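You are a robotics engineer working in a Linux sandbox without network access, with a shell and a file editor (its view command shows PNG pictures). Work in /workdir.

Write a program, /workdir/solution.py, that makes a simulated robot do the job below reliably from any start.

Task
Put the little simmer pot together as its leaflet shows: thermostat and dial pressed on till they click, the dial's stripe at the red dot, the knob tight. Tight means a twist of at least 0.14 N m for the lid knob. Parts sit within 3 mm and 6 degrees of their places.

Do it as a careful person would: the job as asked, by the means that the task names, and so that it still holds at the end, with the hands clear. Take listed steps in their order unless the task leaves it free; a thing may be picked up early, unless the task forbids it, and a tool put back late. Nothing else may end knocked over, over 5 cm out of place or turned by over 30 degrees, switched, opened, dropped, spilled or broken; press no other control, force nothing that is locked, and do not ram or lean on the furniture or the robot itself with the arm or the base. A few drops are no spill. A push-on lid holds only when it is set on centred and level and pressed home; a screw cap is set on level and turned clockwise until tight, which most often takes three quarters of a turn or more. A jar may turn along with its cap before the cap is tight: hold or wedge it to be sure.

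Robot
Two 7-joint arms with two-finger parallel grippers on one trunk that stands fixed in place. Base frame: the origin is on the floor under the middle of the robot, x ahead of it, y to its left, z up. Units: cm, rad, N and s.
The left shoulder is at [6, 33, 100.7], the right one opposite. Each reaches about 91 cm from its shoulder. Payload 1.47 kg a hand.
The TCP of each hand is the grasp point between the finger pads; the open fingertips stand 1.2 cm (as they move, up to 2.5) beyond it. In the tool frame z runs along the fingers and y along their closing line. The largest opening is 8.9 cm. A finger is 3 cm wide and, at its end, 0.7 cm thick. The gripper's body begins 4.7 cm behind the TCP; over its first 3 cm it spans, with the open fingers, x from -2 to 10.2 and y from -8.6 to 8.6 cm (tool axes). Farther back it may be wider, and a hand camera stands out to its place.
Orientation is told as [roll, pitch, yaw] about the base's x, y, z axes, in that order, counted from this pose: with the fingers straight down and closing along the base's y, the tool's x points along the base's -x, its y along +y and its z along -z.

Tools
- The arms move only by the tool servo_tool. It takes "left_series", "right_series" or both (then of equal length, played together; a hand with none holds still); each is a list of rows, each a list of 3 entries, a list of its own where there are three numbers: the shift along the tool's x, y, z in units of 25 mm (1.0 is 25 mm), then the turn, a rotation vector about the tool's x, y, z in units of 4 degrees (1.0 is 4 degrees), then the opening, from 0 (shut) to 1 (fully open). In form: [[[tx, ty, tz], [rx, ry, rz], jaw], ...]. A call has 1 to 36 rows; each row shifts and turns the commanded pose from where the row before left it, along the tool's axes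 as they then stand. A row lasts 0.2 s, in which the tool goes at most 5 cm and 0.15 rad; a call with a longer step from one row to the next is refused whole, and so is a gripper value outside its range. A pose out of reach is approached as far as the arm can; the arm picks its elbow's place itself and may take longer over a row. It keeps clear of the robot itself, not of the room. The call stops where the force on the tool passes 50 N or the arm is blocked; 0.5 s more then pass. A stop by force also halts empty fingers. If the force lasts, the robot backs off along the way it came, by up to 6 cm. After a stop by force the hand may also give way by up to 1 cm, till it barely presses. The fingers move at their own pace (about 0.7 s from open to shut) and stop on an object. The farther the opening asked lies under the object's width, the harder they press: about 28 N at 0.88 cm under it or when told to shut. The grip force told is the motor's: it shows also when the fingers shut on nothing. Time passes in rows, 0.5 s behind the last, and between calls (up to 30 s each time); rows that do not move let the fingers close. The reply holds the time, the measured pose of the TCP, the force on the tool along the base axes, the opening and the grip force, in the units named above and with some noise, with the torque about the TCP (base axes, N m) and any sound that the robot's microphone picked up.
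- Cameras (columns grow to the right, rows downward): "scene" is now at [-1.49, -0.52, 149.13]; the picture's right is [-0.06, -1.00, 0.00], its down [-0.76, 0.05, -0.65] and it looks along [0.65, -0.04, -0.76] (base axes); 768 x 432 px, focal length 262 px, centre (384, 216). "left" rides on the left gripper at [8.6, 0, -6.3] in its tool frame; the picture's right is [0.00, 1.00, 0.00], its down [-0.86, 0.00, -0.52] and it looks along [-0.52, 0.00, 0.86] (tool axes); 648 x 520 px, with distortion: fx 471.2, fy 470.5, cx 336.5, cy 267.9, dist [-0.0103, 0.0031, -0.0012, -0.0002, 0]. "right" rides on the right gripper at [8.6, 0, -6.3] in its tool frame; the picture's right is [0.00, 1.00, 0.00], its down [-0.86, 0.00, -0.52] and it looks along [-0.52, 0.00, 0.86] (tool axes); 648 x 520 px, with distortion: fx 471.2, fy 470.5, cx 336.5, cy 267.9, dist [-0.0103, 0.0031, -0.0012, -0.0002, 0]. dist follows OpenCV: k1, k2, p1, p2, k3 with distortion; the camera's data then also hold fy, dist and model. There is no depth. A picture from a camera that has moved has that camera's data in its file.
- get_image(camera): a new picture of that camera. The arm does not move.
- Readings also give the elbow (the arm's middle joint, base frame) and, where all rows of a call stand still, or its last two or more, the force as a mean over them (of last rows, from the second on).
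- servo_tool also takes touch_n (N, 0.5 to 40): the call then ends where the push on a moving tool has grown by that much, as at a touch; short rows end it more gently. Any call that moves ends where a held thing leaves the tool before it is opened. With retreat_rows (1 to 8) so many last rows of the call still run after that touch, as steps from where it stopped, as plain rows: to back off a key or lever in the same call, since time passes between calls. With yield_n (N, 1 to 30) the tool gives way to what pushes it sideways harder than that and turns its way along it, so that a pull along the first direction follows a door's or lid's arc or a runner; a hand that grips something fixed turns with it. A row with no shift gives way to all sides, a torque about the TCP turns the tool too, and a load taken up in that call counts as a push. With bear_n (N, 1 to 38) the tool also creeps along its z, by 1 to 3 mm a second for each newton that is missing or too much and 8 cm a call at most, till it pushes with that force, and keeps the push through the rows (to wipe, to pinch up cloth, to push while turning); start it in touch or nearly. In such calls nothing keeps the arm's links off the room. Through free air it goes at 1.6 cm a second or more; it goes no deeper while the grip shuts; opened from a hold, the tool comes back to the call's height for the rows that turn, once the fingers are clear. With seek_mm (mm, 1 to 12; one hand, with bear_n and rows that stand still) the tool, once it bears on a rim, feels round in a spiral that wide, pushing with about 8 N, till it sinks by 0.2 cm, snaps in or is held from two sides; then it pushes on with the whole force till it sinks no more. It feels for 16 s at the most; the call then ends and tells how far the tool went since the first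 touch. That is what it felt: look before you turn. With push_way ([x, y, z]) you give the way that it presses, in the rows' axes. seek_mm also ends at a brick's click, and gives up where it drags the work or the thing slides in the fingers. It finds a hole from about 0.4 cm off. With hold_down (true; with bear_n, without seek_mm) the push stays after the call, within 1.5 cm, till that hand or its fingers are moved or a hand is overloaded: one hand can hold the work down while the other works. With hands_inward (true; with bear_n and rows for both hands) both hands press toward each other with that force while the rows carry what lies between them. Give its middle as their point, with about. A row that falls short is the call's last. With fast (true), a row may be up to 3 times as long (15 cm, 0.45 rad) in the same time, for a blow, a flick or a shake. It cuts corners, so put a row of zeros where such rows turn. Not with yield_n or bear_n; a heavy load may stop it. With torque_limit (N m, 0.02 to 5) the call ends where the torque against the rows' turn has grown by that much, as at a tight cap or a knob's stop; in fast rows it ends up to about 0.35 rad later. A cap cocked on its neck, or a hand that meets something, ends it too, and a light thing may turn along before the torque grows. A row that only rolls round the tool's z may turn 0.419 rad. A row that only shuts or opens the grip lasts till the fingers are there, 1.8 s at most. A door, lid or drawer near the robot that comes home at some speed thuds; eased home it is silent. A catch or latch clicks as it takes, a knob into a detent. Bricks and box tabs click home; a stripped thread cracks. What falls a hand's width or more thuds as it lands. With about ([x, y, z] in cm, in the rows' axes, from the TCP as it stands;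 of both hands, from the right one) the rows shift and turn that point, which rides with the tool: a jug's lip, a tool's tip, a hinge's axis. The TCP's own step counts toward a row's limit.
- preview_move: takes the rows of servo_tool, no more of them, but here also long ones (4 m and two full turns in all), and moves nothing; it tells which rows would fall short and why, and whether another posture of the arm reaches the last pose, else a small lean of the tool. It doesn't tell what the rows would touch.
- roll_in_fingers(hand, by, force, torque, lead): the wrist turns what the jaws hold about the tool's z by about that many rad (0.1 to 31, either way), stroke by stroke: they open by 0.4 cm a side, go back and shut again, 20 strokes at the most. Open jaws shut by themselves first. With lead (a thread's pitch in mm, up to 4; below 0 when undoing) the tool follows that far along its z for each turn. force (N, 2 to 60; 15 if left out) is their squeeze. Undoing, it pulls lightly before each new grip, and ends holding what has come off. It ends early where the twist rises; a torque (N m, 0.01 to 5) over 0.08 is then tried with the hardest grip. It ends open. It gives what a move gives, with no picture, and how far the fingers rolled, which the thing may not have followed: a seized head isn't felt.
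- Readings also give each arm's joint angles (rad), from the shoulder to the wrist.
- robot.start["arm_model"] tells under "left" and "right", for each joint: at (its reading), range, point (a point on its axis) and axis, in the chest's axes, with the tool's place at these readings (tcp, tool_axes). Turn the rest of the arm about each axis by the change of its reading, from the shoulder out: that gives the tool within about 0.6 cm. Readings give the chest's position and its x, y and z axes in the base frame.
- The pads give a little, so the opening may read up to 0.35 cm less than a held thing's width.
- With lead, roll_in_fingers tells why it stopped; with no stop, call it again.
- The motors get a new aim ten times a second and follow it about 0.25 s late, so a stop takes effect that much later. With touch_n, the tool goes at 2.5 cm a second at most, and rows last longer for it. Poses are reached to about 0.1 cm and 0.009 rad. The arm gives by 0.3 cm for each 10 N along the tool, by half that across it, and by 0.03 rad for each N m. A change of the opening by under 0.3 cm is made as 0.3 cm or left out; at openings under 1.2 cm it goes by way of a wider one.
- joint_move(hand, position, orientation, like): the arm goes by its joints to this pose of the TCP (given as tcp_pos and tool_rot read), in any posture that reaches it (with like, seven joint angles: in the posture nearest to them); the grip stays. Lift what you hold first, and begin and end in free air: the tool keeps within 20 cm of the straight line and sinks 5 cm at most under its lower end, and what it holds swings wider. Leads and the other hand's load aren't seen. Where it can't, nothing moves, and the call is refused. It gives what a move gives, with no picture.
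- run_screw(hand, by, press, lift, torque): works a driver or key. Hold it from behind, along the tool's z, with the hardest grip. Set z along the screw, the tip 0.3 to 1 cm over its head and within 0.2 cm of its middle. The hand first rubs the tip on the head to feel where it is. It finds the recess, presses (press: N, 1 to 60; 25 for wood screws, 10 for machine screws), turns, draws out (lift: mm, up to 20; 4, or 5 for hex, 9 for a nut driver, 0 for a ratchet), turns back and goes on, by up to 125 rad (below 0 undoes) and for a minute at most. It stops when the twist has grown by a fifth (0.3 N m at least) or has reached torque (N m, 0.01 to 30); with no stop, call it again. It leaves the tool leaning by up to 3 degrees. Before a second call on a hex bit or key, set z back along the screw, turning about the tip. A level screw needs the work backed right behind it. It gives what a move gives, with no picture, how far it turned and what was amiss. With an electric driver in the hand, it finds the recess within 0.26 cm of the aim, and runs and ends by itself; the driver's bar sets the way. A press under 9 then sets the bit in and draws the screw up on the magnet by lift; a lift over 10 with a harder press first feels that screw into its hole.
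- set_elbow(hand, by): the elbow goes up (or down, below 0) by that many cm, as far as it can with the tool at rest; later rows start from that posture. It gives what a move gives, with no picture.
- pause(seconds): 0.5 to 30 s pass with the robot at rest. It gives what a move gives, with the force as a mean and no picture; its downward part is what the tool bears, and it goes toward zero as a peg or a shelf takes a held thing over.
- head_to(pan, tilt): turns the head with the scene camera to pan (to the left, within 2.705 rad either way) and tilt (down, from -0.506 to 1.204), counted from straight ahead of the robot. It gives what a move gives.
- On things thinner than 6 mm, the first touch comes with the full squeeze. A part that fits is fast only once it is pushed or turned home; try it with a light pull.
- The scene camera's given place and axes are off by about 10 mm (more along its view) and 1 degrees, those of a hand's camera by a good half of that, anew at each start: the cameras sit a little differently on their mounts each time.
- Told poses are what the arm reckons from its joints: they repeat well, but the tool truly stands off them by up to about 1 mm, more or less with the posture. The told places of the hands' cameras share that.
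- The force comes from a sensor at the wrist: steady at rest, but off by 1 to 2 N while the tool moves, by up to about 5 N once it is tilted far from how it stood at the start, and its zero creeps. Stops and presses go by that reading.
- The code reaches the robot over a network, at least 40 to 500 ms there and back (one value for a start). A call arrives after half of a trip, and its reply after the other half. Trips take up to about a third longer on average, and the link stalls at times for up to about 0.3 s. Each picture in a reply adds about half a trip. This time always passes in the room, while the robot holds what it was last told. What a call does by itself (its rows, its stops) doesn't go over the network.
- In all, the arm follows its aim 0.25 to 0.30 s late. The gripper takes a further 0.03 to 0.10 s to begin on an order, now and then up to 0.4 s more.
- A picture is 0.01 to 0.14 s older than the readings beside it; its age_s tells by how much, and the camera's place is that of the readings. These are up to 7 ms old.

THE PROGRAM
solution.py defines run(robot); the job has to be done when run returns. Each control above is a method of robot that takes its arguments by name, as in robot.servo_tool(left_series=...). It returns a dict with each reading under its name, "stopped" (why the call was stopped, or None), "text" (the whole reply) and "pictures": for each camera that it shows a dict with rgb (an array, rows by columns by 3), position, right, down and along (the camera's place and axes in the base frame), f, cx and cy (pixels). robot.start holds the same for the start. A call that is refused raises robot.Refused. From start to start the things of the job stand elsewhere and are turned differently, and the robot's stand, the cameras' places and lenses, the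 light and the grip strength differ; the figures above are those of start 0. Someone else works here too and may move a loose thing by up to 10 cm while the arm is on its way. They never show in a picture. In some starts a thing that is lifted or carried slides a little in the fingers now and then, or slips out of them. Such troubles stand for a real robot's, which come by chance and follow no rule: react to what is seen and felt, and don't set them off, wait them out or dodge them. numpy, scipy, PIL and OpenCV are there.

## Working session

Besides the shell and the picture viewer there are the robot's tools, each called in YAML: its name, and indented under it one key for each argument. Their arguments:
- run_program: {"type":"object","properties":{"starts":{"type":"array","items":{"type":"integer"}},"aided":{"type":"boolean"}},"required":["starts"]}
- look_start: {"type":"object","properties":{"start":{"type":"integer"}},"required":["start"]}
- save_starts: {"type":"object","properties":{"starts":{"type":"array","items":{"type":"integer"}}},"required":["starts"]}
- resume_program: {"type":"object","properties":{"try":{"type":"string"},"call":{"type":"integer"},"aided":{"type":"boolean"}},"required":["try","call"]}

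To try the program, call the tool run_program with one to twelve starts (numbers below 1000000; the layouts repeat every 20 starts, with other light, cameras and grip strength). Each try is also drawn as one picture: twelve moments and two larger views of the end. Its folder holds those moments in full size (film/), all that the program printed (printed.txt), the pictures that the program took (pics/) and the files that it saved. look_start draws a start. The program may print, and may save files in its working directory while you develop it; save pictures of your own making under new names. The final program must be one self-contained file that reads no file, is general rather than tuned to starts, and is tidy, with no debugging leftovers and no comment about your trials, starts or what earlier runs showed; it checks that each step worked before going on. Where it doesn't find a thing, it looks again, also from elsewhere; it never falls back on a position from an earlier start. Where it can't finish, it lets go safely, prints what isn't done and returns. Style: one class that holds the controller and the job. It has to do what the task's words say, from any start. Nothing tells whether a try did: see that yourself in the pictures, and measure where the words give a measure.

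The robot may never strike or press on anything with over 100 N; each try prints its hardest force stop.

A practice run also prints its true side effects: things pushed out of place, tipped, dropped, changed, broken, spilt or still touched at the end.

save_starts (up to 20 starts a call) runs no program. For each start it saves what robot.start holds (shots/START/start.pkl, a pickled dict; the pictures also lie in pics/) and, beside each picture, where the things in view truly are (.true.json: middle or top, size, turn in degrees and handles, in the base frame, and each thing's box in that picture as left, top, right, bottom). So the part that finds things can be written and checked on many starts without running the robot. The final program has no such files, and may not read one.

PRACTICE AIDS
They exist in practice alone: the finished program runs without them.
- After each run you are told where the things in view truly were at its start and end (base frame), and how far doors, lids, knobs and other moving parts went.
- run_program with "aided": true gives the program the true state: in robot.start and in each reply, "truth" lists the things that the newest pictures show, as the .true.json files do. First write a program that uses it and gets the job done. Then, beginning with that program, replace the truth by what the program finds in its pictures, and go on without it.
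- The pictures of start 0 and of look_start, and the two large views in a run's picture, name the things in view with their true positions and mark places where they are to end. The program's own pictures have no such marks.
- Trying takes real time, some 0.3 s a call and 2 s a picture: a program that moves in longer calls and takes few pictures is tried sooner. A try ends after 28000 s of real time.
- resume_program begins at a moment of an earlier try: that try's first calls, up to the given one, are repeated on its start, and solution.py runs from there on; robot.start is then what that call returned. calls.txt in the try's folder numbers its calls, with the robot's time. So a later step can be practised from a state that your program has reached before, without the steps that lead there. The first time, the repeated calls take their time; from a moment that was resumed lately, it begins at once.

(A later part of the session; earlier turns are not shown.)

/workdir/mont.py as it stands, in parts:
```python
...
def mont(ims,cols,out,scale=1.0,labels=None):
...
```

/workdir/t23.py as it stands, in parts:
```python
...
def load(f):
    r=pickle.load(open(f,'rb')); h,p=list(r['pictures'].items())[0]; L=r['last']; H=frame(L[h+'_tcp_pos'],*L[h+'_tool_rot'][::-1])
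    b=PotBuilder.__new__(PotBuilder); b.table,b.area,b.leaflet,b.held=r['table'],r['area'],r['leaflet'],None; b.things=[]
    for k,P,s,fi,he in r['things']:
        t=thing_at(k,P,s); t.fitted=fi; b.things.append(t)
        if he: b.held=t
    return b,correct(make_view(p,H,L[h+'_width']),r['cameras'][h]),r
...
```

```bash
cd /workdir && cp solution.py final_026.py && cp -r src src_026 && ls runs/026_start128 runs/026_start128/film | head -50; head -c 1500 runs/026_start128/calls.txt; echo; tail -n 30 runs/026_start128/calls.txt | cut -c1-300; for s in 128 129 130 131 132 133 134 135 136 137; do echo == $s; cat runs/026_start$s/printed.txt; done
```

```text
runs/026_start128:
calls.txt
film
film.png
pics
printed.txt
solution.py

runs/026_start128/film:
00_0s.png
01_43s.png
02_97s.png
03_147s.png
04_189s.png
05_268s.png
06_337s.png
07_468s.png
08_587s.png
09_812s.png
10_960s.png
11_1103s.png
1 3.8 s joint_move
2 6.4 s joint_move
3 6.7 s get_image
4 13.1 s joint_move
5 13.4 s get_image
6 16.9 s joint_move
7 17.2 s get_image
8 21.1 s joint_move
9 21.4 s get_image
10 24.4 s joint_move
11 24.7 s get_image
12 28.7 s joint_move
13 31.8 s joint_move
14 32.1 s get_image
15 34.6 s joint_move
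16 34.9 s get_image
17 39.0 s joint_move
18 42.9 s joint_move
19 43.3 s get_image
20 46.8 s joint_move
21 47.1 s get_image
22 50.9 s joint_move
23 51.3 s get_image
24 54.3 s joint_move
25 54.6 s get_image
26 58.3 s joint_move
27 61.3 s joint_move
28 61.6 s get_image
29 63.3 s joint_move
30 63.6 s get_image
31 96.7 s joint_move
32 99.4 s joint_move
33 99.7 s get_image
34 104.4 s servo_tool
35 105.7 s servo_tool
36 112.5 s servo_tool
37 113.6 s servo_tool
38 114.6 s servo_tool
39 115.7 s servo_tool
40 117.2 s servo_tool
41 117.5 s get_image
42 119.3 s servo_tool
43 121.7 s servo_tool
44 124.4 s joint_move
45 129.6 s servo_tool
46 129.9 s get_image
47 131.6 s servo_tool
48 132.7 s servo_tool
49 133.8 s servo_tool
50 136.0 s servo_tool
51 138.3 s servo_tool
52 140.7 s servo_tool
53 142.2 s servo_tool
54 143.5 s servo_tool
55 145.0 s servo_tool
56 146.7 s servo_tool
57 147.8 s servo_tool
58 148.1 s get_image
59 150.6 s servo_tool
60 152.2 s servo_tool
61 157.6 s servo_tool
62 158.9 s servo_tool
63 160.4 s servo_tool
64 161.7 s servo_tool
65 162.9 s servo_tool
66 164.2 s servo_tool
67 166.1 s servo_tool
68 167.3 s servo_tool
69 168.8 s servo_tool
70 169.2 s get_image
71 174.2 s joint_move
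7
492 1041.8 s servo_tool
493 1042.9 s servo_tool
494 1045.0 s servo_tool
495 1048.3 s joint_move
496 1050.0 s servo_tool
497 1052.1 s servo_tool
498 1054.2 s joint_move
499 1056.2 s joint_move
500 1058.2 s joint_move
501 1060.1 s joint_move
502 1060.5 s get_image
503 1067.0 s joint_move
504 1067.3 s get_image
505 1069.7 s servo_tool
506 1071.4 s joint_move
507 1075.0 s servo_tool
508 1076.0 s servo_tool
509 1077.1 s servo_tool
510 1078.2 s servo_tool
511 1079.7 s servo_tool
512 1080.0 s get_image
513 1081.8 s servo_tool
514 1083.1 s servo_tool
515 1084.6 s servo_tool
516 1085.7 s servo_tool
517 1091.5 s joint_move
518 1091.8 s get_image
519 1098.3 s joint_move
520 1098.6 s get_image
521 1102.6 s joint_move
== 128
the spacer is not in the fingers as it should be
== 129
== 130
== 131
the handle is not in the fingers as it should be
== 132
== 133
== 134
== 135
the spacer is not in the fingers as it should be
== 136
stopped in row 8 (right hand): the held thing left the tool; the commanded pose is now the measured one
== 137
```

View /workdir/runs/026_start128/film.png

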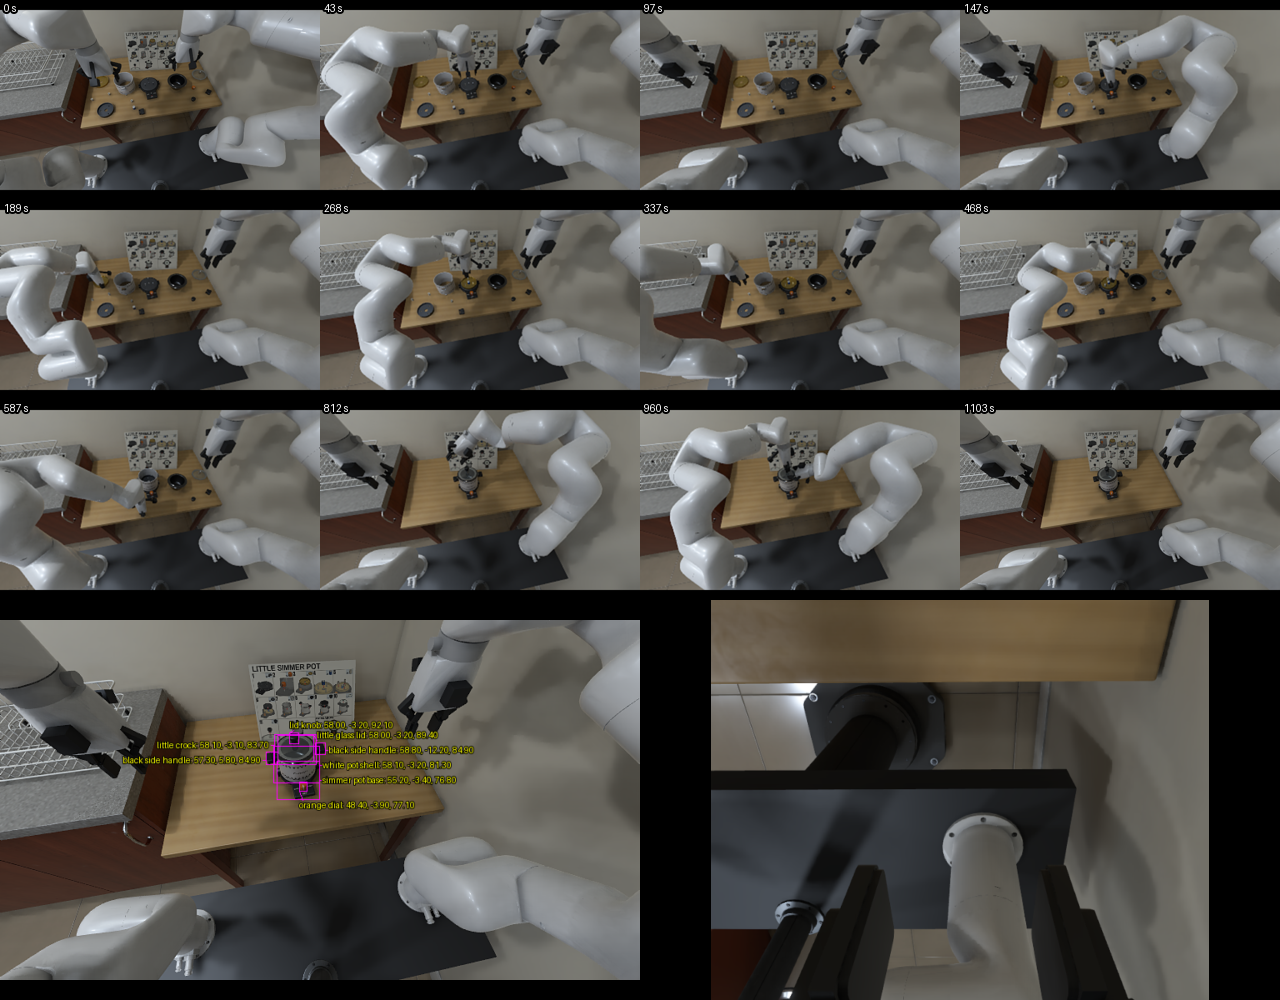

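```bash
cd /workdir && ls runs/026_start128/pics | head -8; for s in 128 129 130 131 132 133 134 135 136 137; do ls runs/026_start$s/pics/*.png | wc -l; done; cat show.sh; cat mont.py | head -40; cat runs/026_start128/pics/$(ls runs/026_start128/pics | grep json | sed -n 30p); cat hook.py
```

```text
000_left.json
000_left.png
000_right.json
000_right.png
000_scene.json
000_scene.png
004_right.json
004_right.png
80
78
75
83
76
75
74
84
81
80
sed -e "s/{\"\(left\|right\) joints allow.*//" -e 's/the force on the tool changed by as much as was asked; the commanded pose now lies on the row.s line, as far along as the tool got/touch/' -e 's/; the commanded pose is now the measured one//' -e "s/array(//g; s/[',()]//g" -e 's/\(0\.[0-9][0-9]\)[0-9]\{6,\}/\1/g' -e 's/\[ */[/g; s/  */ /g; s/\([ []-\?\)0\./\1./g; s/^\[\([0-9]*\) t[0-9]*\]/\1/' $1/printed.txt | grep -v "STOP stopped in row [0-9]* [a-z]* hand: touch" | cut -c1-${2:-170}
import sys,cv2,numpy as np
def mont(ims,cols,out,scale=1.0,labels=None):
    ims=[cv2.imread(i) if isinstance(i,str) else i for i in ims]
    ims=[cv2.resize(i,None,fx=scale,fy=scale,interpolation=cv2.INTER_AREA if scale<1 else cv2.INTER_CUBIC) for i in ims]
    h=max(i.shape[0] for i in ims); w=max(i.shape[1] for i in ims)
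    rows=(len(ims)+cols-1)//cols
    M=np.zeros((rows*h,cols*w,3),np.uint8)
    for k,i in enumerate(ims):
        if i.ndim==2: i=cv2.cvtColor(i,cv2.COLOR_GRAY2BGR)
        r,c=divmod(k,cols); M[r*h:r*h+i.shape[0],c*w:c*w+i.shape[1]]=i
        if labels is not None: cv2.putText(M,str(labels[k]),(c*w+4,r*h+16),0,0.5,(0,255,255),1)
    cv2.imwrite(out,M)
if __name__=='__main__':
    import os
    mont(sys.argv[4:],int(sys.argv[2]),sys.argv[1],float(sys.argv[3]),[os.path.basename(a)[:-4] for a in sys.argv[4:]])
{"position": [40.23, 2.35, 94.97], "right": [-0.8751, 0.4838, 0.0028], "down": [0.4162, 0.7499, 0.5142], "along": [0.2467, 0.4512, -0.8577], "f": 471.2, "cx": 336.5, "cy": 267.9, "fy": 470.5, "dist": [-0.0103, 0.0031, -0.0012, -0.0002, 0], "model": "radial", "age_s": 0.02}

# ---- development hooks
import pickle, time
np.set_printoptions(precision=2, suppress=True, linewidth=220)
def tpose(t):
    n=t['name'].split()[-1]; c=t['centre']; a=np.radians(t['yaw']); z=t['foot_top_z'][0]
    if n=='base': return n,frame((c[0]-2.9*np.sin(a),c[1]+2.9*np.cos(a),z),a+pi/2)
    if t['tilt']>135: return n,frame((c[0],c[1],z),a)
    if t['tilt']>45: return n,frame((c[0],c[1],z),a)@frame((-1.3,0,1),pitch=pi/2)
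    return n,frame((c[0],c[1],z),a+{'dial':-pi/2,'shield':pi/2,'plate':pi/2}.get(n,0))
def six(p): return np.r_[p[:3,3],np.degrees(turn_of(p))]
LAST=[0]; _ff=fit_freely
def fit_freely(*a,**k):
    r=_ff(*a,**k); LAST[0]=r[1]; return r
class Spy:
    def __init__(s,robot): s.r=robot; s.start=robot.start; s.Refused=robot.Refused; s.pic=None; s.n=0
    def __getattr__(s,k):
        f=getattr(s.r,k)
        def g(**a):
            s.n+=1; out=f(**a)
            if k=='get_image': s.pic=out
            return out
        return g
class Dev(PotBuilder):
    shots=0
    def log(s,*a): print('[%d t%.0f]'%(s.robot.n,s.now['t']),*a,flush=True)
    def call(s,control,**a):
        if s.now['t']>LIMIT: raise TimeoutError
        try: r=super().call(control,**a)
        except Setback as e: s.log('REFUSED',e,a.get('position'),a.get('like')); raise
        extra={k:v for k,v in s.now.items() if k not in s.robot.start and k not in('pictures','truth') and v}
        if (r and 'as much as was asked' not in r) or s.now.get('heard') or VERBOSE: s.log(control,'STOP '+r[:110] if r else '',six(s.pose()),'F',s.reading('force'),'w',s.reading('width'),'HEARD',s.now.get('heard'))
        return r
    def look(s):
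        v=super().look(); s.shots+=1; v.n=s.shots; v.truth=[(*tpose(t),t) for t in s.robot.pic.get('truth') or []]
        pickle.dump(dict(pictures=s.robot.pic['pictures'],truth=s.robot.pic.get('truth'),last={k:x for k,x in s.now.items() if k!='pictures'},camera=s.cameras[s.hand],
            things=[(t.kind,t.pose,t.score,t.fitted,t is s.held) for t in s.things],hold=getattr(s,'hold',None),area=s.area,leaflet=s.leaflet,table=s.table,cameras=s.cameras,call=s.robot.n),open('im%03d_%s.pkl'%(s.shots,s.hand),'wb'))
        s.view=v; return v
    def err(s,kind,pose):
        T=[p for k,p,t in s.view.truth if k==kind]
        if not T: return ''
        p=min(T,key=lambda p:apart(p,pose)); per=SHAPES[kind].period
        return 'err %s %.1f'%(pose[:3,3]-p[:3,3],np.degrees(wrap(heading(pose)-heading(p),per)) if per else 0)
    def survey(s):
        super().survey(); s.log('area',s.area,'leaflet',six(s.leaflet),'missing',s.missing(),[(h,six(c.mount),c.offset) for h,c in s.cameras.items()])
        s.log(' '.join('%s(%.0f,%.0f)%s%.2f'%(t.kind,*t.pose[:2,3],'L' if tilt(t.pose)>1 else '',t.score) for t in s.things))
    def plan(s,things,*a,**k):
        t0=time.time(); p=super().plan(things,*a,**k)
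        s.log('plan',things[0].kind,p and (p.hand,'cost %.1f'%p.cost,'at',p.thing.pose[:2,3],'s%.2f'%p.thing.score,'yaw %.2f>%.2f tilt %.2f>%.2f'%(heading(p.start@p.grip),heading(p.target@p.grip),tilt(p.start@p.grip),tilt(p.target@p.grip)),s.err(p.thing.kind,p.thing.pose)),'%.1fs'%(time.time()-t0)); return p
    def measure_hold(s,view,*a):
        h=s.hold; r=super().measure_hold(view,*a); s.log('im',view.n,'hold',s.held.kind,LAST[0],'w',s.reading('width'),six(frame((0,0,1.6))@s.hold@inv(h)@frame((0,0,-1.6))),s.err(s.held.kind,s.pose()@s.hold)); return r
    def measure_host(s,view,host,*a):
        h=host.pose; r=super().measure_host(view,host,*a); s.log('im',view.n,'host',host.kind,LAST[0],six(inv(h)@host.pose),s.err(host.kind,host.pose)); return r
    def lower(s,goal,slow,touch):
        r=super().lower(goal,slow,touch)
        if s.held: s.log('lowered',s.held.kind,'touch' if r else 'free','rel base',six(inv(s.base.pose)@s.pose()@s.hold),'F',s.reading('force'),'w',s.reading('width'))
        return r
    def inspect(s,step,thing):
        seat,ok=super().inspect(step,thing); o=inv(seat)@thing.pose; s.log('im',s.view.n,'inspect',thing.kind,'OK' if ok else 'BAD',thing.score,middle_of(thing.part,o)-(0,0,thing.part.height/2),six(o)[3:],s.err(thing.kind,thing.pose)); return seat,ok
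    def lid_offset(s):
        r=super().lid_offset(); s.log('lid offset',r); return r
    def rub(s,seat,radius,angles):
        top=s.pose()[2,3]; r=super().rub(seat,radius,angles); s.log('rub',radius,'dz %.2f'%(s.pose()[2,3]-top),six(inv(s.base.pose)@s.pose()@s.hold)[:3],'F',s.reading('force')); return r
    def state(s):
        return [] and [(t['centre'][:2] if 'rock' in t['name'] else t['foot_top_z'][0],t['yaw']) for t in (s.robot.get_image(camera='scene').get('truth') or []) if t['name'].split()[-1] in('knob','lid','crock')]
    def bear(s,hand,force):
        f=np.array(s.now[hand+'_force']); n=s.robot.n; super().bear(hand,force)
        if s.robot.n>n: s.log('screw bear',f,'>',np.array(s.now[hand+'_force']),s.robot.n-n)
    def twist_about(s,axis):
        r=super().twist_about(axis); s.tw=getattr(s,'tw',[])+[r]; return r
    def tighten(s,axis,slack):
        a=s.state(); s.log('screw before',np.array(s.tw),a); s.tw=[]; r=super().tighten(axis,slack); s.log('screw tighten',np.array(s.tw)-slack,'F',s.reading('force'),s.state()); s.tw=[]; return r
    def turn_knob(s,*a):
        s.tw=[]; s.log('screw start',s.state()); super().turn_knob(*a); s.log('screw end',s.state())
    def plan_screwing(s,*a):
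        t0=time.time(); p=super().plan_screwing(*a); s.log('screwplan',p[0],'yaw %.2f tilt %.2f'%(heading(p[1]),tilt(p[1])),len(p[3]),'tilt %.2f'%tilt(p[3][0]),'%.1fs'%(time.time()-t0)); return p
VERBOSE=False; LIMIT=1700
def run(robot):
    d=Dev(Spy(robot))
    try: d.build()
    except TimeoutError: print('TIME GUARD')
    T=robot.get_image(camera='scene').get('truth') or []
    print('\n'*3+'END',[(t['name'].split()[-1],t['tilt']) for t in T if t['tilt']>1]); print(' '*2500)
```

```bash
cd /workdir && sed -n 295,660p src/e_job.py
```

```text
        for ahead, aside in product(range(-21, 7, 3), range(-36, 37, 3)):
            spot = frame(self.base.pose[:3, 3] + (ahead, aside, 0))
            gap = min(distance(bounds(solids), apply(inv(pose), spot[None, :3, 3]))[0]
                      for solids, pose in self.bodies(thing) + [(LEAFLET, self.leaflet)]) - thing.part.radius
            if gap > 1.5 and spot[0, 3] - thing.part.radius > max(self.area[0] + 5, 32):
                spots.append((0.3 * apart(spot, thing.pose) + apart(spot, self.base.pose) - 4 * min(gap, 5), spot))
        chosen = []
        for _, spot in sorted(spots, key=lambda pair: pair[0]):
            chosen += [spot] * all(apart(spot, other) > 7 for other in chosen)
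        return chosen[:7]

    # ----------------------------------------------------------------------------------------- seeing

    def look(self):
        picture = self.robot.get_image(camera=self.hand)['pictures'][self.hand]
        return correct(make_view(picture, self.pose(), float(self.reading('width'))), self.cameras[self.hand])

    def look_at(self, point, span, yaw, pitch):
        """Takes a picture of a point from the free pose that comes nearest to the one asked for."""
        back = np.array((*polar(-1, bearing(self.arms[self.hand], point)), 0))
        changes = product((0, 1, -1, 2, -2, 4, -4), (0, 1, -1, 2, -2), (0, 1, -1, 2, 3, 5), (0, 1, 2))
        for turn, lean, draw, nearer in sorted(changes, key=norm):
            aim = point + 3.5 * draw * back
            pose = aimed_at(aim, span * (1 - 0.1 * nearer), yaw + 0.25 * turn, pitch + 0.15 * lean)
            pose = shifted(pose, z=max(self.carry_height(pose) - pose[2, 3], 0))
            if self.moving_clearance(pose) > 1:
                self.travel(pose)
                return self.look()
        raise Setback('no place to look from')

    def look_over(self, spot, turn=2.2, height=0.0):
        """Takes a wide picture of a spot on the table, with the fingers out of the way."""
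        self.set_jaw(FULLY_OPEN)
        yaw = bearing(self.arms[self.hand], spot) + SIDES[self.hand] * turn
        return self.look_at(np.r_[spot, self.table + height], 38, yaw, 0.3)

    def loose(self, kind):
        return [thing for thing in self.things if thing.kind == kind and not thing.fitted]

    def fitted(self, kind):
        return next((thing for thing in self.things if thing.kind == kind and thing.fitted), None)

    def missing(self):
        found = [thing.kind for thing in self.things if is_certain(thing)]
        return [kind for kind in SHAPES if COUNTS[kind] > found.count(kind)]

    def lying_at(self, kind, place, rest, yaw=0.0):
        return frame((*place[:2], self.table), yaw) @ resting(kind, *rest)

    def judge(self, view, kind, pose, reach, blockers, turn_known=False):
        """Fits a part that lies near the pose.  Its score is zero where it is not there, and is marked down for a
        grey part that lies upset, since much else looks like one."""
        part = SHAPES[kind]
        pose, score = settle_on_edges(view, part, pose, reach, blockers, turn_known)
        coloured = tint_share(view, part, pose, blockers) > 0.25
        if kind == 'thermostat' and tilt(pose) < 1:
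            coloured = tint_share(view, part, pose, blockers, (0.6, part.height)) < 0.5
        doubt = 0.16 * (part.tint == 'grey' and tilt(pose) > 1)
        return pose, score - doubt if score > part.least and coloured else 0.0

    def finds(self, view, kind, rest):
        """The things of a kind that the view shows resting like that."""
        part, by_rims = SHAPES[kind], rest == UPRIGHT and len(SHAPES[kind].rims) > 0
        large = [thing for thing in self.things if thing.fitted or thing.part.radius > 2 * part.radius]
        blockers = [(LEAFLET, self.leaflet)] + [(thing.part.solids, thing.pose) for thing in large]
        height = part.rim_z if by_rims else middle_of(part, resting(kind, *rest))[2]
        reach = 0.4 if by_rims else max(0.9, 0.45 * part.radius)
        places = candidates(view, part, self.table + height, self.area, by_rims)
        guesses = [thing_at(kind, self.lying_at(kind, place, rest), 0) for place in places[:30]]
        if rest != UPRIGHT:
            sure = [thing for thing in self.things if thing.score > 0.7 * thing.part.small]
            guesses = [guess for guess in guesses if not any(overlap(guess, thing) for thing in sure)
                       and sight_share(view, part, guess.pose, blockers) > 0.6][:4]
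        for guess in guesses[:7 if part.small else 3]:
            guess.pose, guess.score = self.judge(view, kind, guess.pose, reach, blockers)
            if guess.score and sight_share(view, part, guess.pose, blockers) > 0.6:
                yield guess

    def detect(self, view, kinds):
        """Adds what the view shows of these kinds; where finds overlap or are too many, the clearest stay."""
        cases = [(kind, rest) for kind in kinds for rest in SHAPES[kind].rests]
        for kind, rest in sorted(cases, key=lambda case: (case[1], -SHAPES[case[0]].radius)):
            things, kept = [*self.things, *self.finds(view, kind, rest)], []
            for thing in sorted(things, key=lambda each: (not each.fitted, -each.score)):
                wanted = sum(other.kind == thing.kind for other in kept) < COUNTS[thing.kind]
                if thing.fitted or (wanted and not any(overlap(thing, other) for other in kept)):
                    kept.append(thing)
            self.things = kept

    def observe(self, view, wanted=None):
        """Brings the loose things up to date with a view, and looks in it for any that are missing.
        Of the wanted thing, neither the turn nor the way it rests is taken for granted."""
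        for thing in self.things:
            blockers = self.bodies(thing) + [(LEAFLET, self.leaflet)]
            share = sight_share(view, thing.part, thing.pose, blockers)
            if not thing.fitted and share > (0.3 if thing is wanted else 0.85):
                fits = [self.judge(view, thing.kind, thing.pose, 1.0, blockers, True)]
                for rest in thing.part.rests * (thing is wanted):
                    pose = self.lying_at(thing.kind, middle_of(thing.part, thing.pose), rest)
                    fits.append(self.judge(view, thing.kind, pose, 1.0, blockers))
                pose, thing.score = max(fits, key=lambda pair: pair[1] + 0.04 * (pair is fits[0] and pair[1] > 0))
                thing.pose = pose if thing.score else thing.pose
        self.detect(view, self.missing())

    def search_for(self, kinds, near):
        """Looks over the table, from near a place outward and from two sides, till none of these is missing."""
        x, y, _ = self.base.pose[:3, 3]
        spots = [np.array((x + ahead, y + aside)) for ahead in (-12, 8) for aside in (-36, -13, 13, 36)]
        spots = [near] + sorted(spots, key=lambda spot: norm(spot - near) + 25 * ((spot[1] - y) * (near[1] - y) < 0))
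        for turn, spot in product((2.2, 4.2), spots):
            if not set(kinds) & set(self.missing()):
                return
            with suppress(Setback):
                self.use('left' if spot[1] > y else 'right')
                self.observe(self.look_over(spot, turn))

    def find_base(self):
        part, side = SHAPES['base'], SIDES[self.hand]
        for x, y in ((54, 0), (64, -8), (44, -8), (64, 12), (44, 12)):
            self.travel(frame((x - 2, y + 2 * side, self.table + 38), side * pi / 2, 0.45))
            view = self.look()
            for place in candidates(view, part, self.table + part.rim_z, (30, 90, -35, 35), True)[:4]:
                pose, score = settle_roughly(view, part, frame((*place, self.table)), 0.5, False)
                if score > part.least:
                    return thing_at('base', frame((*pose[:2, 3], self.table), heading(pose)), score), view
        raise Setback('the base was not found')

    def calibrate_camera(self):
        """Learns from looks at the base how this hand's camera sits and how it renders grey."""
        base, side, views, poses = self.base, SIDES[self.hand], [], []
        point = apply(base.pose, (-1, 0, 3))
        wishes = [(0.6, 0, 27), (2.2, 0.1, 30), (3.6, 0.5, 24), (5.4, 0, 24),
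                  (4.4, 0.2, 28), (3, 0.4, 28), (1.4, 0.2, 25)]
        for turn, pitch, span in wishes:
            view = self.look_at(point, span, bearing(self.arms[self.hand], point) + side * turn, pitch)
            pose, score = settle_roughly(view, base.part, base.pose, 2.5, True)
            if score > base.part.least:
                views, poses = views + [view], poses + [pose]
            if len(views) >= 4:
                pose, mount, error = calibrate(views, base.part, poses)
                if error < 0.45:
                    patch = apply(pose, ring(*base.part.patch)[:, :3])
                    cast = np.median([sample(hue_of(view), project(view, patch)[None])[0] for view in views], (0, 1))
                    offset = told_offset(views)
                    self.cameras[self.hand] = Record(mount=mount, offset=offset, cast=cast)
                    base.pose, self.table = shifted(pose, *offset), pose[2, 3] + offset[2]
                    return views
        raise Setback('the camera could not be calibrated')

    def survey(self):
        """Finds the base, calibrates both cameras on it, then maps the table and all that lies on it."""
        self.use('right')
        self.base, first = self.find_base()
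        self.base.fitted, self.things = True, [self.base]
        x, y, _ = self.base.pose[:3, 3]
        self.area, self.leaflet = np.array((x - 25, x + 35, y - 47.5, y + 47.5)), frame((x + 10, y, self.table))
        close, wide = [], []
        for hand, side in SIDES.items():
            self.use(hand)
            close += [correct(view, self.cameras[hand]) for view in self.calibrate_camera()]
            for aside, pitch in ((10, 0.4), (37, 0.2)):
                wide.append(self.look_at(np.array((x - 3, y + side * aside, self.table)), 47, side * pi / 2, pitch))
        wide.append(correct(first, self.cameras['right']))
        self.area, self.leaflet = map_table(close + wide, self.base.pose)
        for view in wide:
            self.detect(view, [kind for kind in SHAPES if COUNTS[kind]])
        for view in close:
            self.detect(view, self.missing())
        self.search_for(self.missing(), self.base.pose[:2, 3])

    # --------------------------------------------------------------------------------------- handling

    def take(self, things, targets):
        """Picks one of the things up in a way that suits a target; returns that way, or None if there is none."""
        way = self.plan(things, targets)
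        for _ in range(5):
            if way is None:
                return None
            thing, pick, up = way.thing, way.start @ way.grip, way.start[2, :3]
            self.use(way.hand)
            self.observe(self.look_at(middle_of(thing.part, thing.pose), 19 + 1.2 * thing.part.radius, heading(pick),
                                      max(-np.arcsin(pick[2, 0]), 0)), thing)
            things = [each for each in self.loose(thing.kind)
                      if each.score and apart(each.pose, thing.pose) < 12 and each.pose[2, :3] @ up > 0.9]
            if not things:
                raise Setback(f'the {thing.kind} does not lie as it was seen')
            seen = any(each is thing for each in things)
            way = self.plan([thing] if seen else things, targets)
            if seen and way and way.hand == self.hand:
                thing.pose = way.start
                self.grasp(way)
                self.glide(shifted(self.pose(), z=1), 0.4)
                self.rise()
                self.check_grip()
                return way
        raise Setback(f'the {thing.kind} was not seen steadily')

    def grasp(self, way):
        """Shuts the fingers on a thing and sees how it sits in them."""
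        thing, pick = way.thing, way.thing.pose @ way.grip
        self.set_jaw(way.width + SPARE_OPENING)
        stops = [pick] if thing.part.small or tilt(thing.pose) < 0.5 else [shifted(pick, *3 * thing.pose[:3, 2]), pick]
        self.travel(self.above(stops[0], thing.part, thing.pose))
        if any(self.lower(stop, 0.5, 4) for stop in stops):
            raise Setback(f'the fingers met something on their way to the {thing.kind}')
        self.settle(pick)
        self.set_jaw(0)
        self.held, self.hold, self.width = thing, inv(self.pose()) @ thing.pose, way.width
        self.check_grip()
        self.measure_hold(self.look(), GRASP_SLACK)

    def check_grip(self):
        if not -min(0.45, self.width / 2) < self.reading('width') - self.width < 0.6:
            raise Setback(f'the {self.held.kind} is not in the fingers as it should be')

    def carry(self, target):
        """Brings the held thing high over a pose."""
        self.travel(self.above(target @ inv(self.hold), self.held.part, target))
        self.check_grip()

    def measure_hold(self, view, slack):
        pivot = frame(apply(view.hand, PADS), heading(view.hand))
        pose, score = fit_freely(view, self.held.part, view.hand @ self.hold, slack, pivot)
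        if score < 0.25:
            raise Setback(f'the {self.held.kind} is not seen in the fingers')
        self.hold = inv(view.hand) @ pose

    def measure_host(self, view, host):
        """Brings the pose of a fitted part, and of all that sits on it, up to date, by way of the base where
        it is not seen clearly enough.  Tells whether the view agrees with it."""
        load, out_of_sight = [(self.held.part.solids, view.hand @ self.hold)] if self.held else [], True
        for thing in (host, self.base):
            pose = frame((*thing.pose[:2, 3], self.table + thing.level), heading(thing.pose))
            blockers = self.bodies(thing) + self.bracing + load
            pose, score = fit_freely(view, thing.part, pose, HOST_SLACK, frame(pose[:3, 3]), blockers)
            if score > 0.3 + 0.25 * apart(pose, thing.pose):
                self.move_pot(thing, frame(pose[:3, 3], heading(pose if thing.part.period else thing.pose)))
                return True
            out_of_sight &= not score
        return out_of_sight

    def move_pot(self, host, pose):
        """Moves a fitted part and all that was fitted after it."""
        move, kinds = pose @ inv(host.pose), list(SHAPES)
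        for thing in self.things:
            if thing.fitted and kinds.index(thing.kind) >= kinds.index(host.kind):
                thing.pose = move @ thing.pose

    def find_pot(self):
        """Looks for the pot anew, first by its top and then by its base, in case someone has moved it."""
        base = self.base
        top = self.fitted('lid') or self.fitted('crock') or self.fitted('shell') or base
        x, y, z = top.pose[:3, 3]
        view, finds = self.look_over((x, y), 2.0, z - self.table), []
        places = candidates(view, top.part, z + top.part.rim_z, (x - 13, x + 13, y - 13, y + 13), True)
        for shift in (frame((place[0] - x, place[1] - y, 0)) for place in [(x, y), *places[:3]]):
            blockers = [(thing.part.solids, shift @ thing.pose) for thing in self.things
                        if thing.fitted and thing is not top]
            finds.append(settle_on_edges(view, top.part, shift @ top.pose, 0.6, blockers))
        pose, score = max(finds, key=lambda pair: pair[1])
        if score > top.part.least and (top is base or apart(pose, top.pose) > 0.5):
            self.move_pot(base, shifted(base.pose, *(pose - top.pose)[:2, 3]))
            pose, score = settle_on_edges(view, base.part, base.pose, 0.4, self.bodies(base))
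            if score > base.part.least:
                self.move_pot(base, pose)
        self.observe(view)

    def release(self):
        thing, self.held = self.held, None
        thing.pose = self.pose() @ self.hold
        self.set_jaw(self.width + SPARE_OPENING)
        self.glide(shifted(self.pose(), z=2), 0.7)
        self.rise()

    def set_down(self, target):
        self.carry(target)
        thing, goal = self.held, target @ inv(self.hold)
        self.lower(shifted(goal, z=-0.2), 1.0, 3)
        self.release()
        rest = rest_of(thing)
        thing.pose = self.lying_at(thing.kind, middle_of(thing.part, target), rest,
                                   heading(target @ inv(resting(thing.kind, *rest))))

    def move(self, thing, targets):
        """Moves a thing to one of the poses on the table, and tells whether there was a way to."""
        if way := targets and self.take([thing], targets):
            self.set_down(way.target)
        return bool(way)

    def stage(self, thing, seats):
        """Tips a thing a quarter turn nearer to upright, or else moves it to a handier place; tells whether it did."""
        rest, goals = rest_of(thing), seats
        for pitch in (0, pi / 2)[:round(rest[0] / (pi / 2))]:
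            goals = [place @ resting(thing.kind, pitch + share * thing.part.lean, rest[1])
                     for place in self.stopovers(thing, (pitch, rest[1]), goals, 4.7) for share in (0, 0.5, 1)]
        if rest != UPRIGHT and self.move(thing, goals):
            return True
        lying = resting(thing.kind, *rest)
        return any(self.move(thing, [place @ lying for place in self.stopovers(thing, rest, goals, limit)])
                   for limit in (2.3, 3.5, 5))

    def make_room(self, thing):
        """Moves a near neighbour away from a thing, and tells whether it did."""
        def gap(other):
            return apart(other.pose, thing.pose) - other.part.radius

        others = [other for other in self.things if other is not thing and other.score and not other.fitted]
        return any(self.move(other, [spot @ frame(yaw=yaw) @ resting(other.kind, *rest_of(other))
                                     for spot in self.free_spots(other) for yaw in TURNS[::3]
                                     if apart(spot, thing.pose) > other.part.radius + 10])
                   for other in sorted(others, key=gap) if gap(other) < 8)

    def fetch(self, step, host):
        """Takes a part of the step's kind in a way that suits its seat."""
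        period = SHAPES[step.kind].period
        seats = [host.pose @ step.seat @ frame(yaw=yaw) for yaw in (np.arange(0, 6.2, period) if period else TURNS)]
        for _ in range(8):
            if not any(map(is_certain, self.loose(step.kind))):
                self.search_for([step.kind], (self.loose(step.kind) or [host])[0].pose[:2, 3])
            things = [thing for thing in self.loose(step.kind) if thing.score]
            if not things:
                raise Setback(f'no {step.kind} was found')
            upright = [thing for thing in things if rest_of(thing) == UPRIGHT]
            if upright and (way := self.take(upright, seats)):
                return way
            if not (any(self.stage(thing, seats) for thing in things) or self.make_room(things[0])):
                break
        raise Setback(f'no way to bring the {step.kind} to its place')

    def height_over(self, seat):
        return (self.pose() @ self.hold - seat)[2, 3]

    def sink(self, seat):
        self.lower(shifted(seat, z=-0.45) @ inv(self.hold), 2.0, 4)

    def rub(self, seat, radius, angles):
        """Rubs the held part lightly along a small circle, twisting it to and fro."""
        level = shifted(seat, z=self.height_over(seat))
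        poses = [shifted(level, *polar(radius, angle)) @ frame(yaw=radius / 8 * np.sin(3 * angle)) for angle in angles]
        self.servo([(pose @ inv(self.hold), 0.2) for pose in poses], bear_n=2.5,
                   push_way=apply(FLIP, -self.pose()[2, :3]).tolist())

    def feel_in(self, seat):
        """Brings the held part down to its seat, feeling for the way where it comes to rest too high."""
        self.sink(seat)
        rested = self.height_over(seat)
        for radius, half in product((0.05, 0.1, 0.16, 0.22), (0, pi)):
            if self.height_over(seat) < 0.3:
                break
            self.rub(seat, radius, half + np.linspace(0, pi, int(radius * 30) + 6))
            if self.height_over(seat) < rested - 0.25:
                found = self.pose() @ self.hold
                self.sink(frame((*found[:2, 3], seat[2, 3]), heading(found)))
                rested = self.height_over(seat)

    def insert(self, step, host, target):
        """Lines the held part up over its seat, as one picture shows both, and lowers it there.
        A small part that is half way in is not drawn out again, as it might lift its host."""
        part = self.held.part
        self.carry(target)
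        for _ in range(3):
            self.glide(shifted(target, z=step.depth + 1.2) @ inv(self.hold), 0.7, touch_n=6)
            self.check_grip()
            view = self.look()
            self.measure_hold(view, part.play)
            if not self.measure_host(view, host):
```

```bash
cd /workdir && cat > chk.py <<'EOF'
import sys,glob,json,cv2,numpy as np
from mont import mont
def proj(j,p):
    d=np.array(p)-j['position']; z=d@j['along']
    return np.array((j['cx']+j['f']*(d@j['right'])/z, j['cy']+j['f']*(d@j['down'])/z)),z
def pick(run,xy):
    out=[]
    for f in sorted(glob.glob(run+'/pics/*.png')):
        if 'scene' in f or '/000_' in f: continue
        j=json.load(open(f[:-4]+'.json')); (u,v),z=proj(j,(*xy,77.5))
        if z<5 or not(100<u<548 and 60<v<460): continue
        im=cv2.imread(f); r=int(8.5*j['f']/z)
        M=np.float32([[160/r,0,160-u*160/r],[0,160/r,160-v*160/r]])
        c=cv2.warpAffine(im,M,(320,320),flags=cv2.INTER_CUBIC)
        h=cv2.cvtColor(c[70:250,70:250],cv2.COLOR_BGR2HSV)
        gold=((h[...,0]>18)&(h[...,0]<35)&(h[...,1]>110)&(h[...,2]>50)).mean()
        out.append((f,c,gold,z))
    return out
if __name__=='__main__':
    pre=sys.argv[1]; ims=[];lab=[]
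    for a in sys.argv[2:]:
        s,x,y=a.split(',')
        o=pick('runs/%s_start%s'%(pre,s),(float(x),float(y)))
        g=[k for k,e in enumerate(o) if e[2]>0.2]
        k=g[-1]
        for d in (0,2):
            ims.append(o[k+d][1]); lab.append(s+' '+o[k+d][0].split('/')[-1][:-4])
    mont(ims,4,'v/a.png',1.0,lab)
EOF
python3 chk.py 026 128,58.1,-3.2 129,59.2,2.0 130,49.1,-3.1 131,59.1,-12.7 132,59.4,1.1 133,69.3,1.3 134,54.4,-8.7 135,66.1,0.5 136,45.6,0.7 137,49.9,1.3
```

```text
(no output)
```

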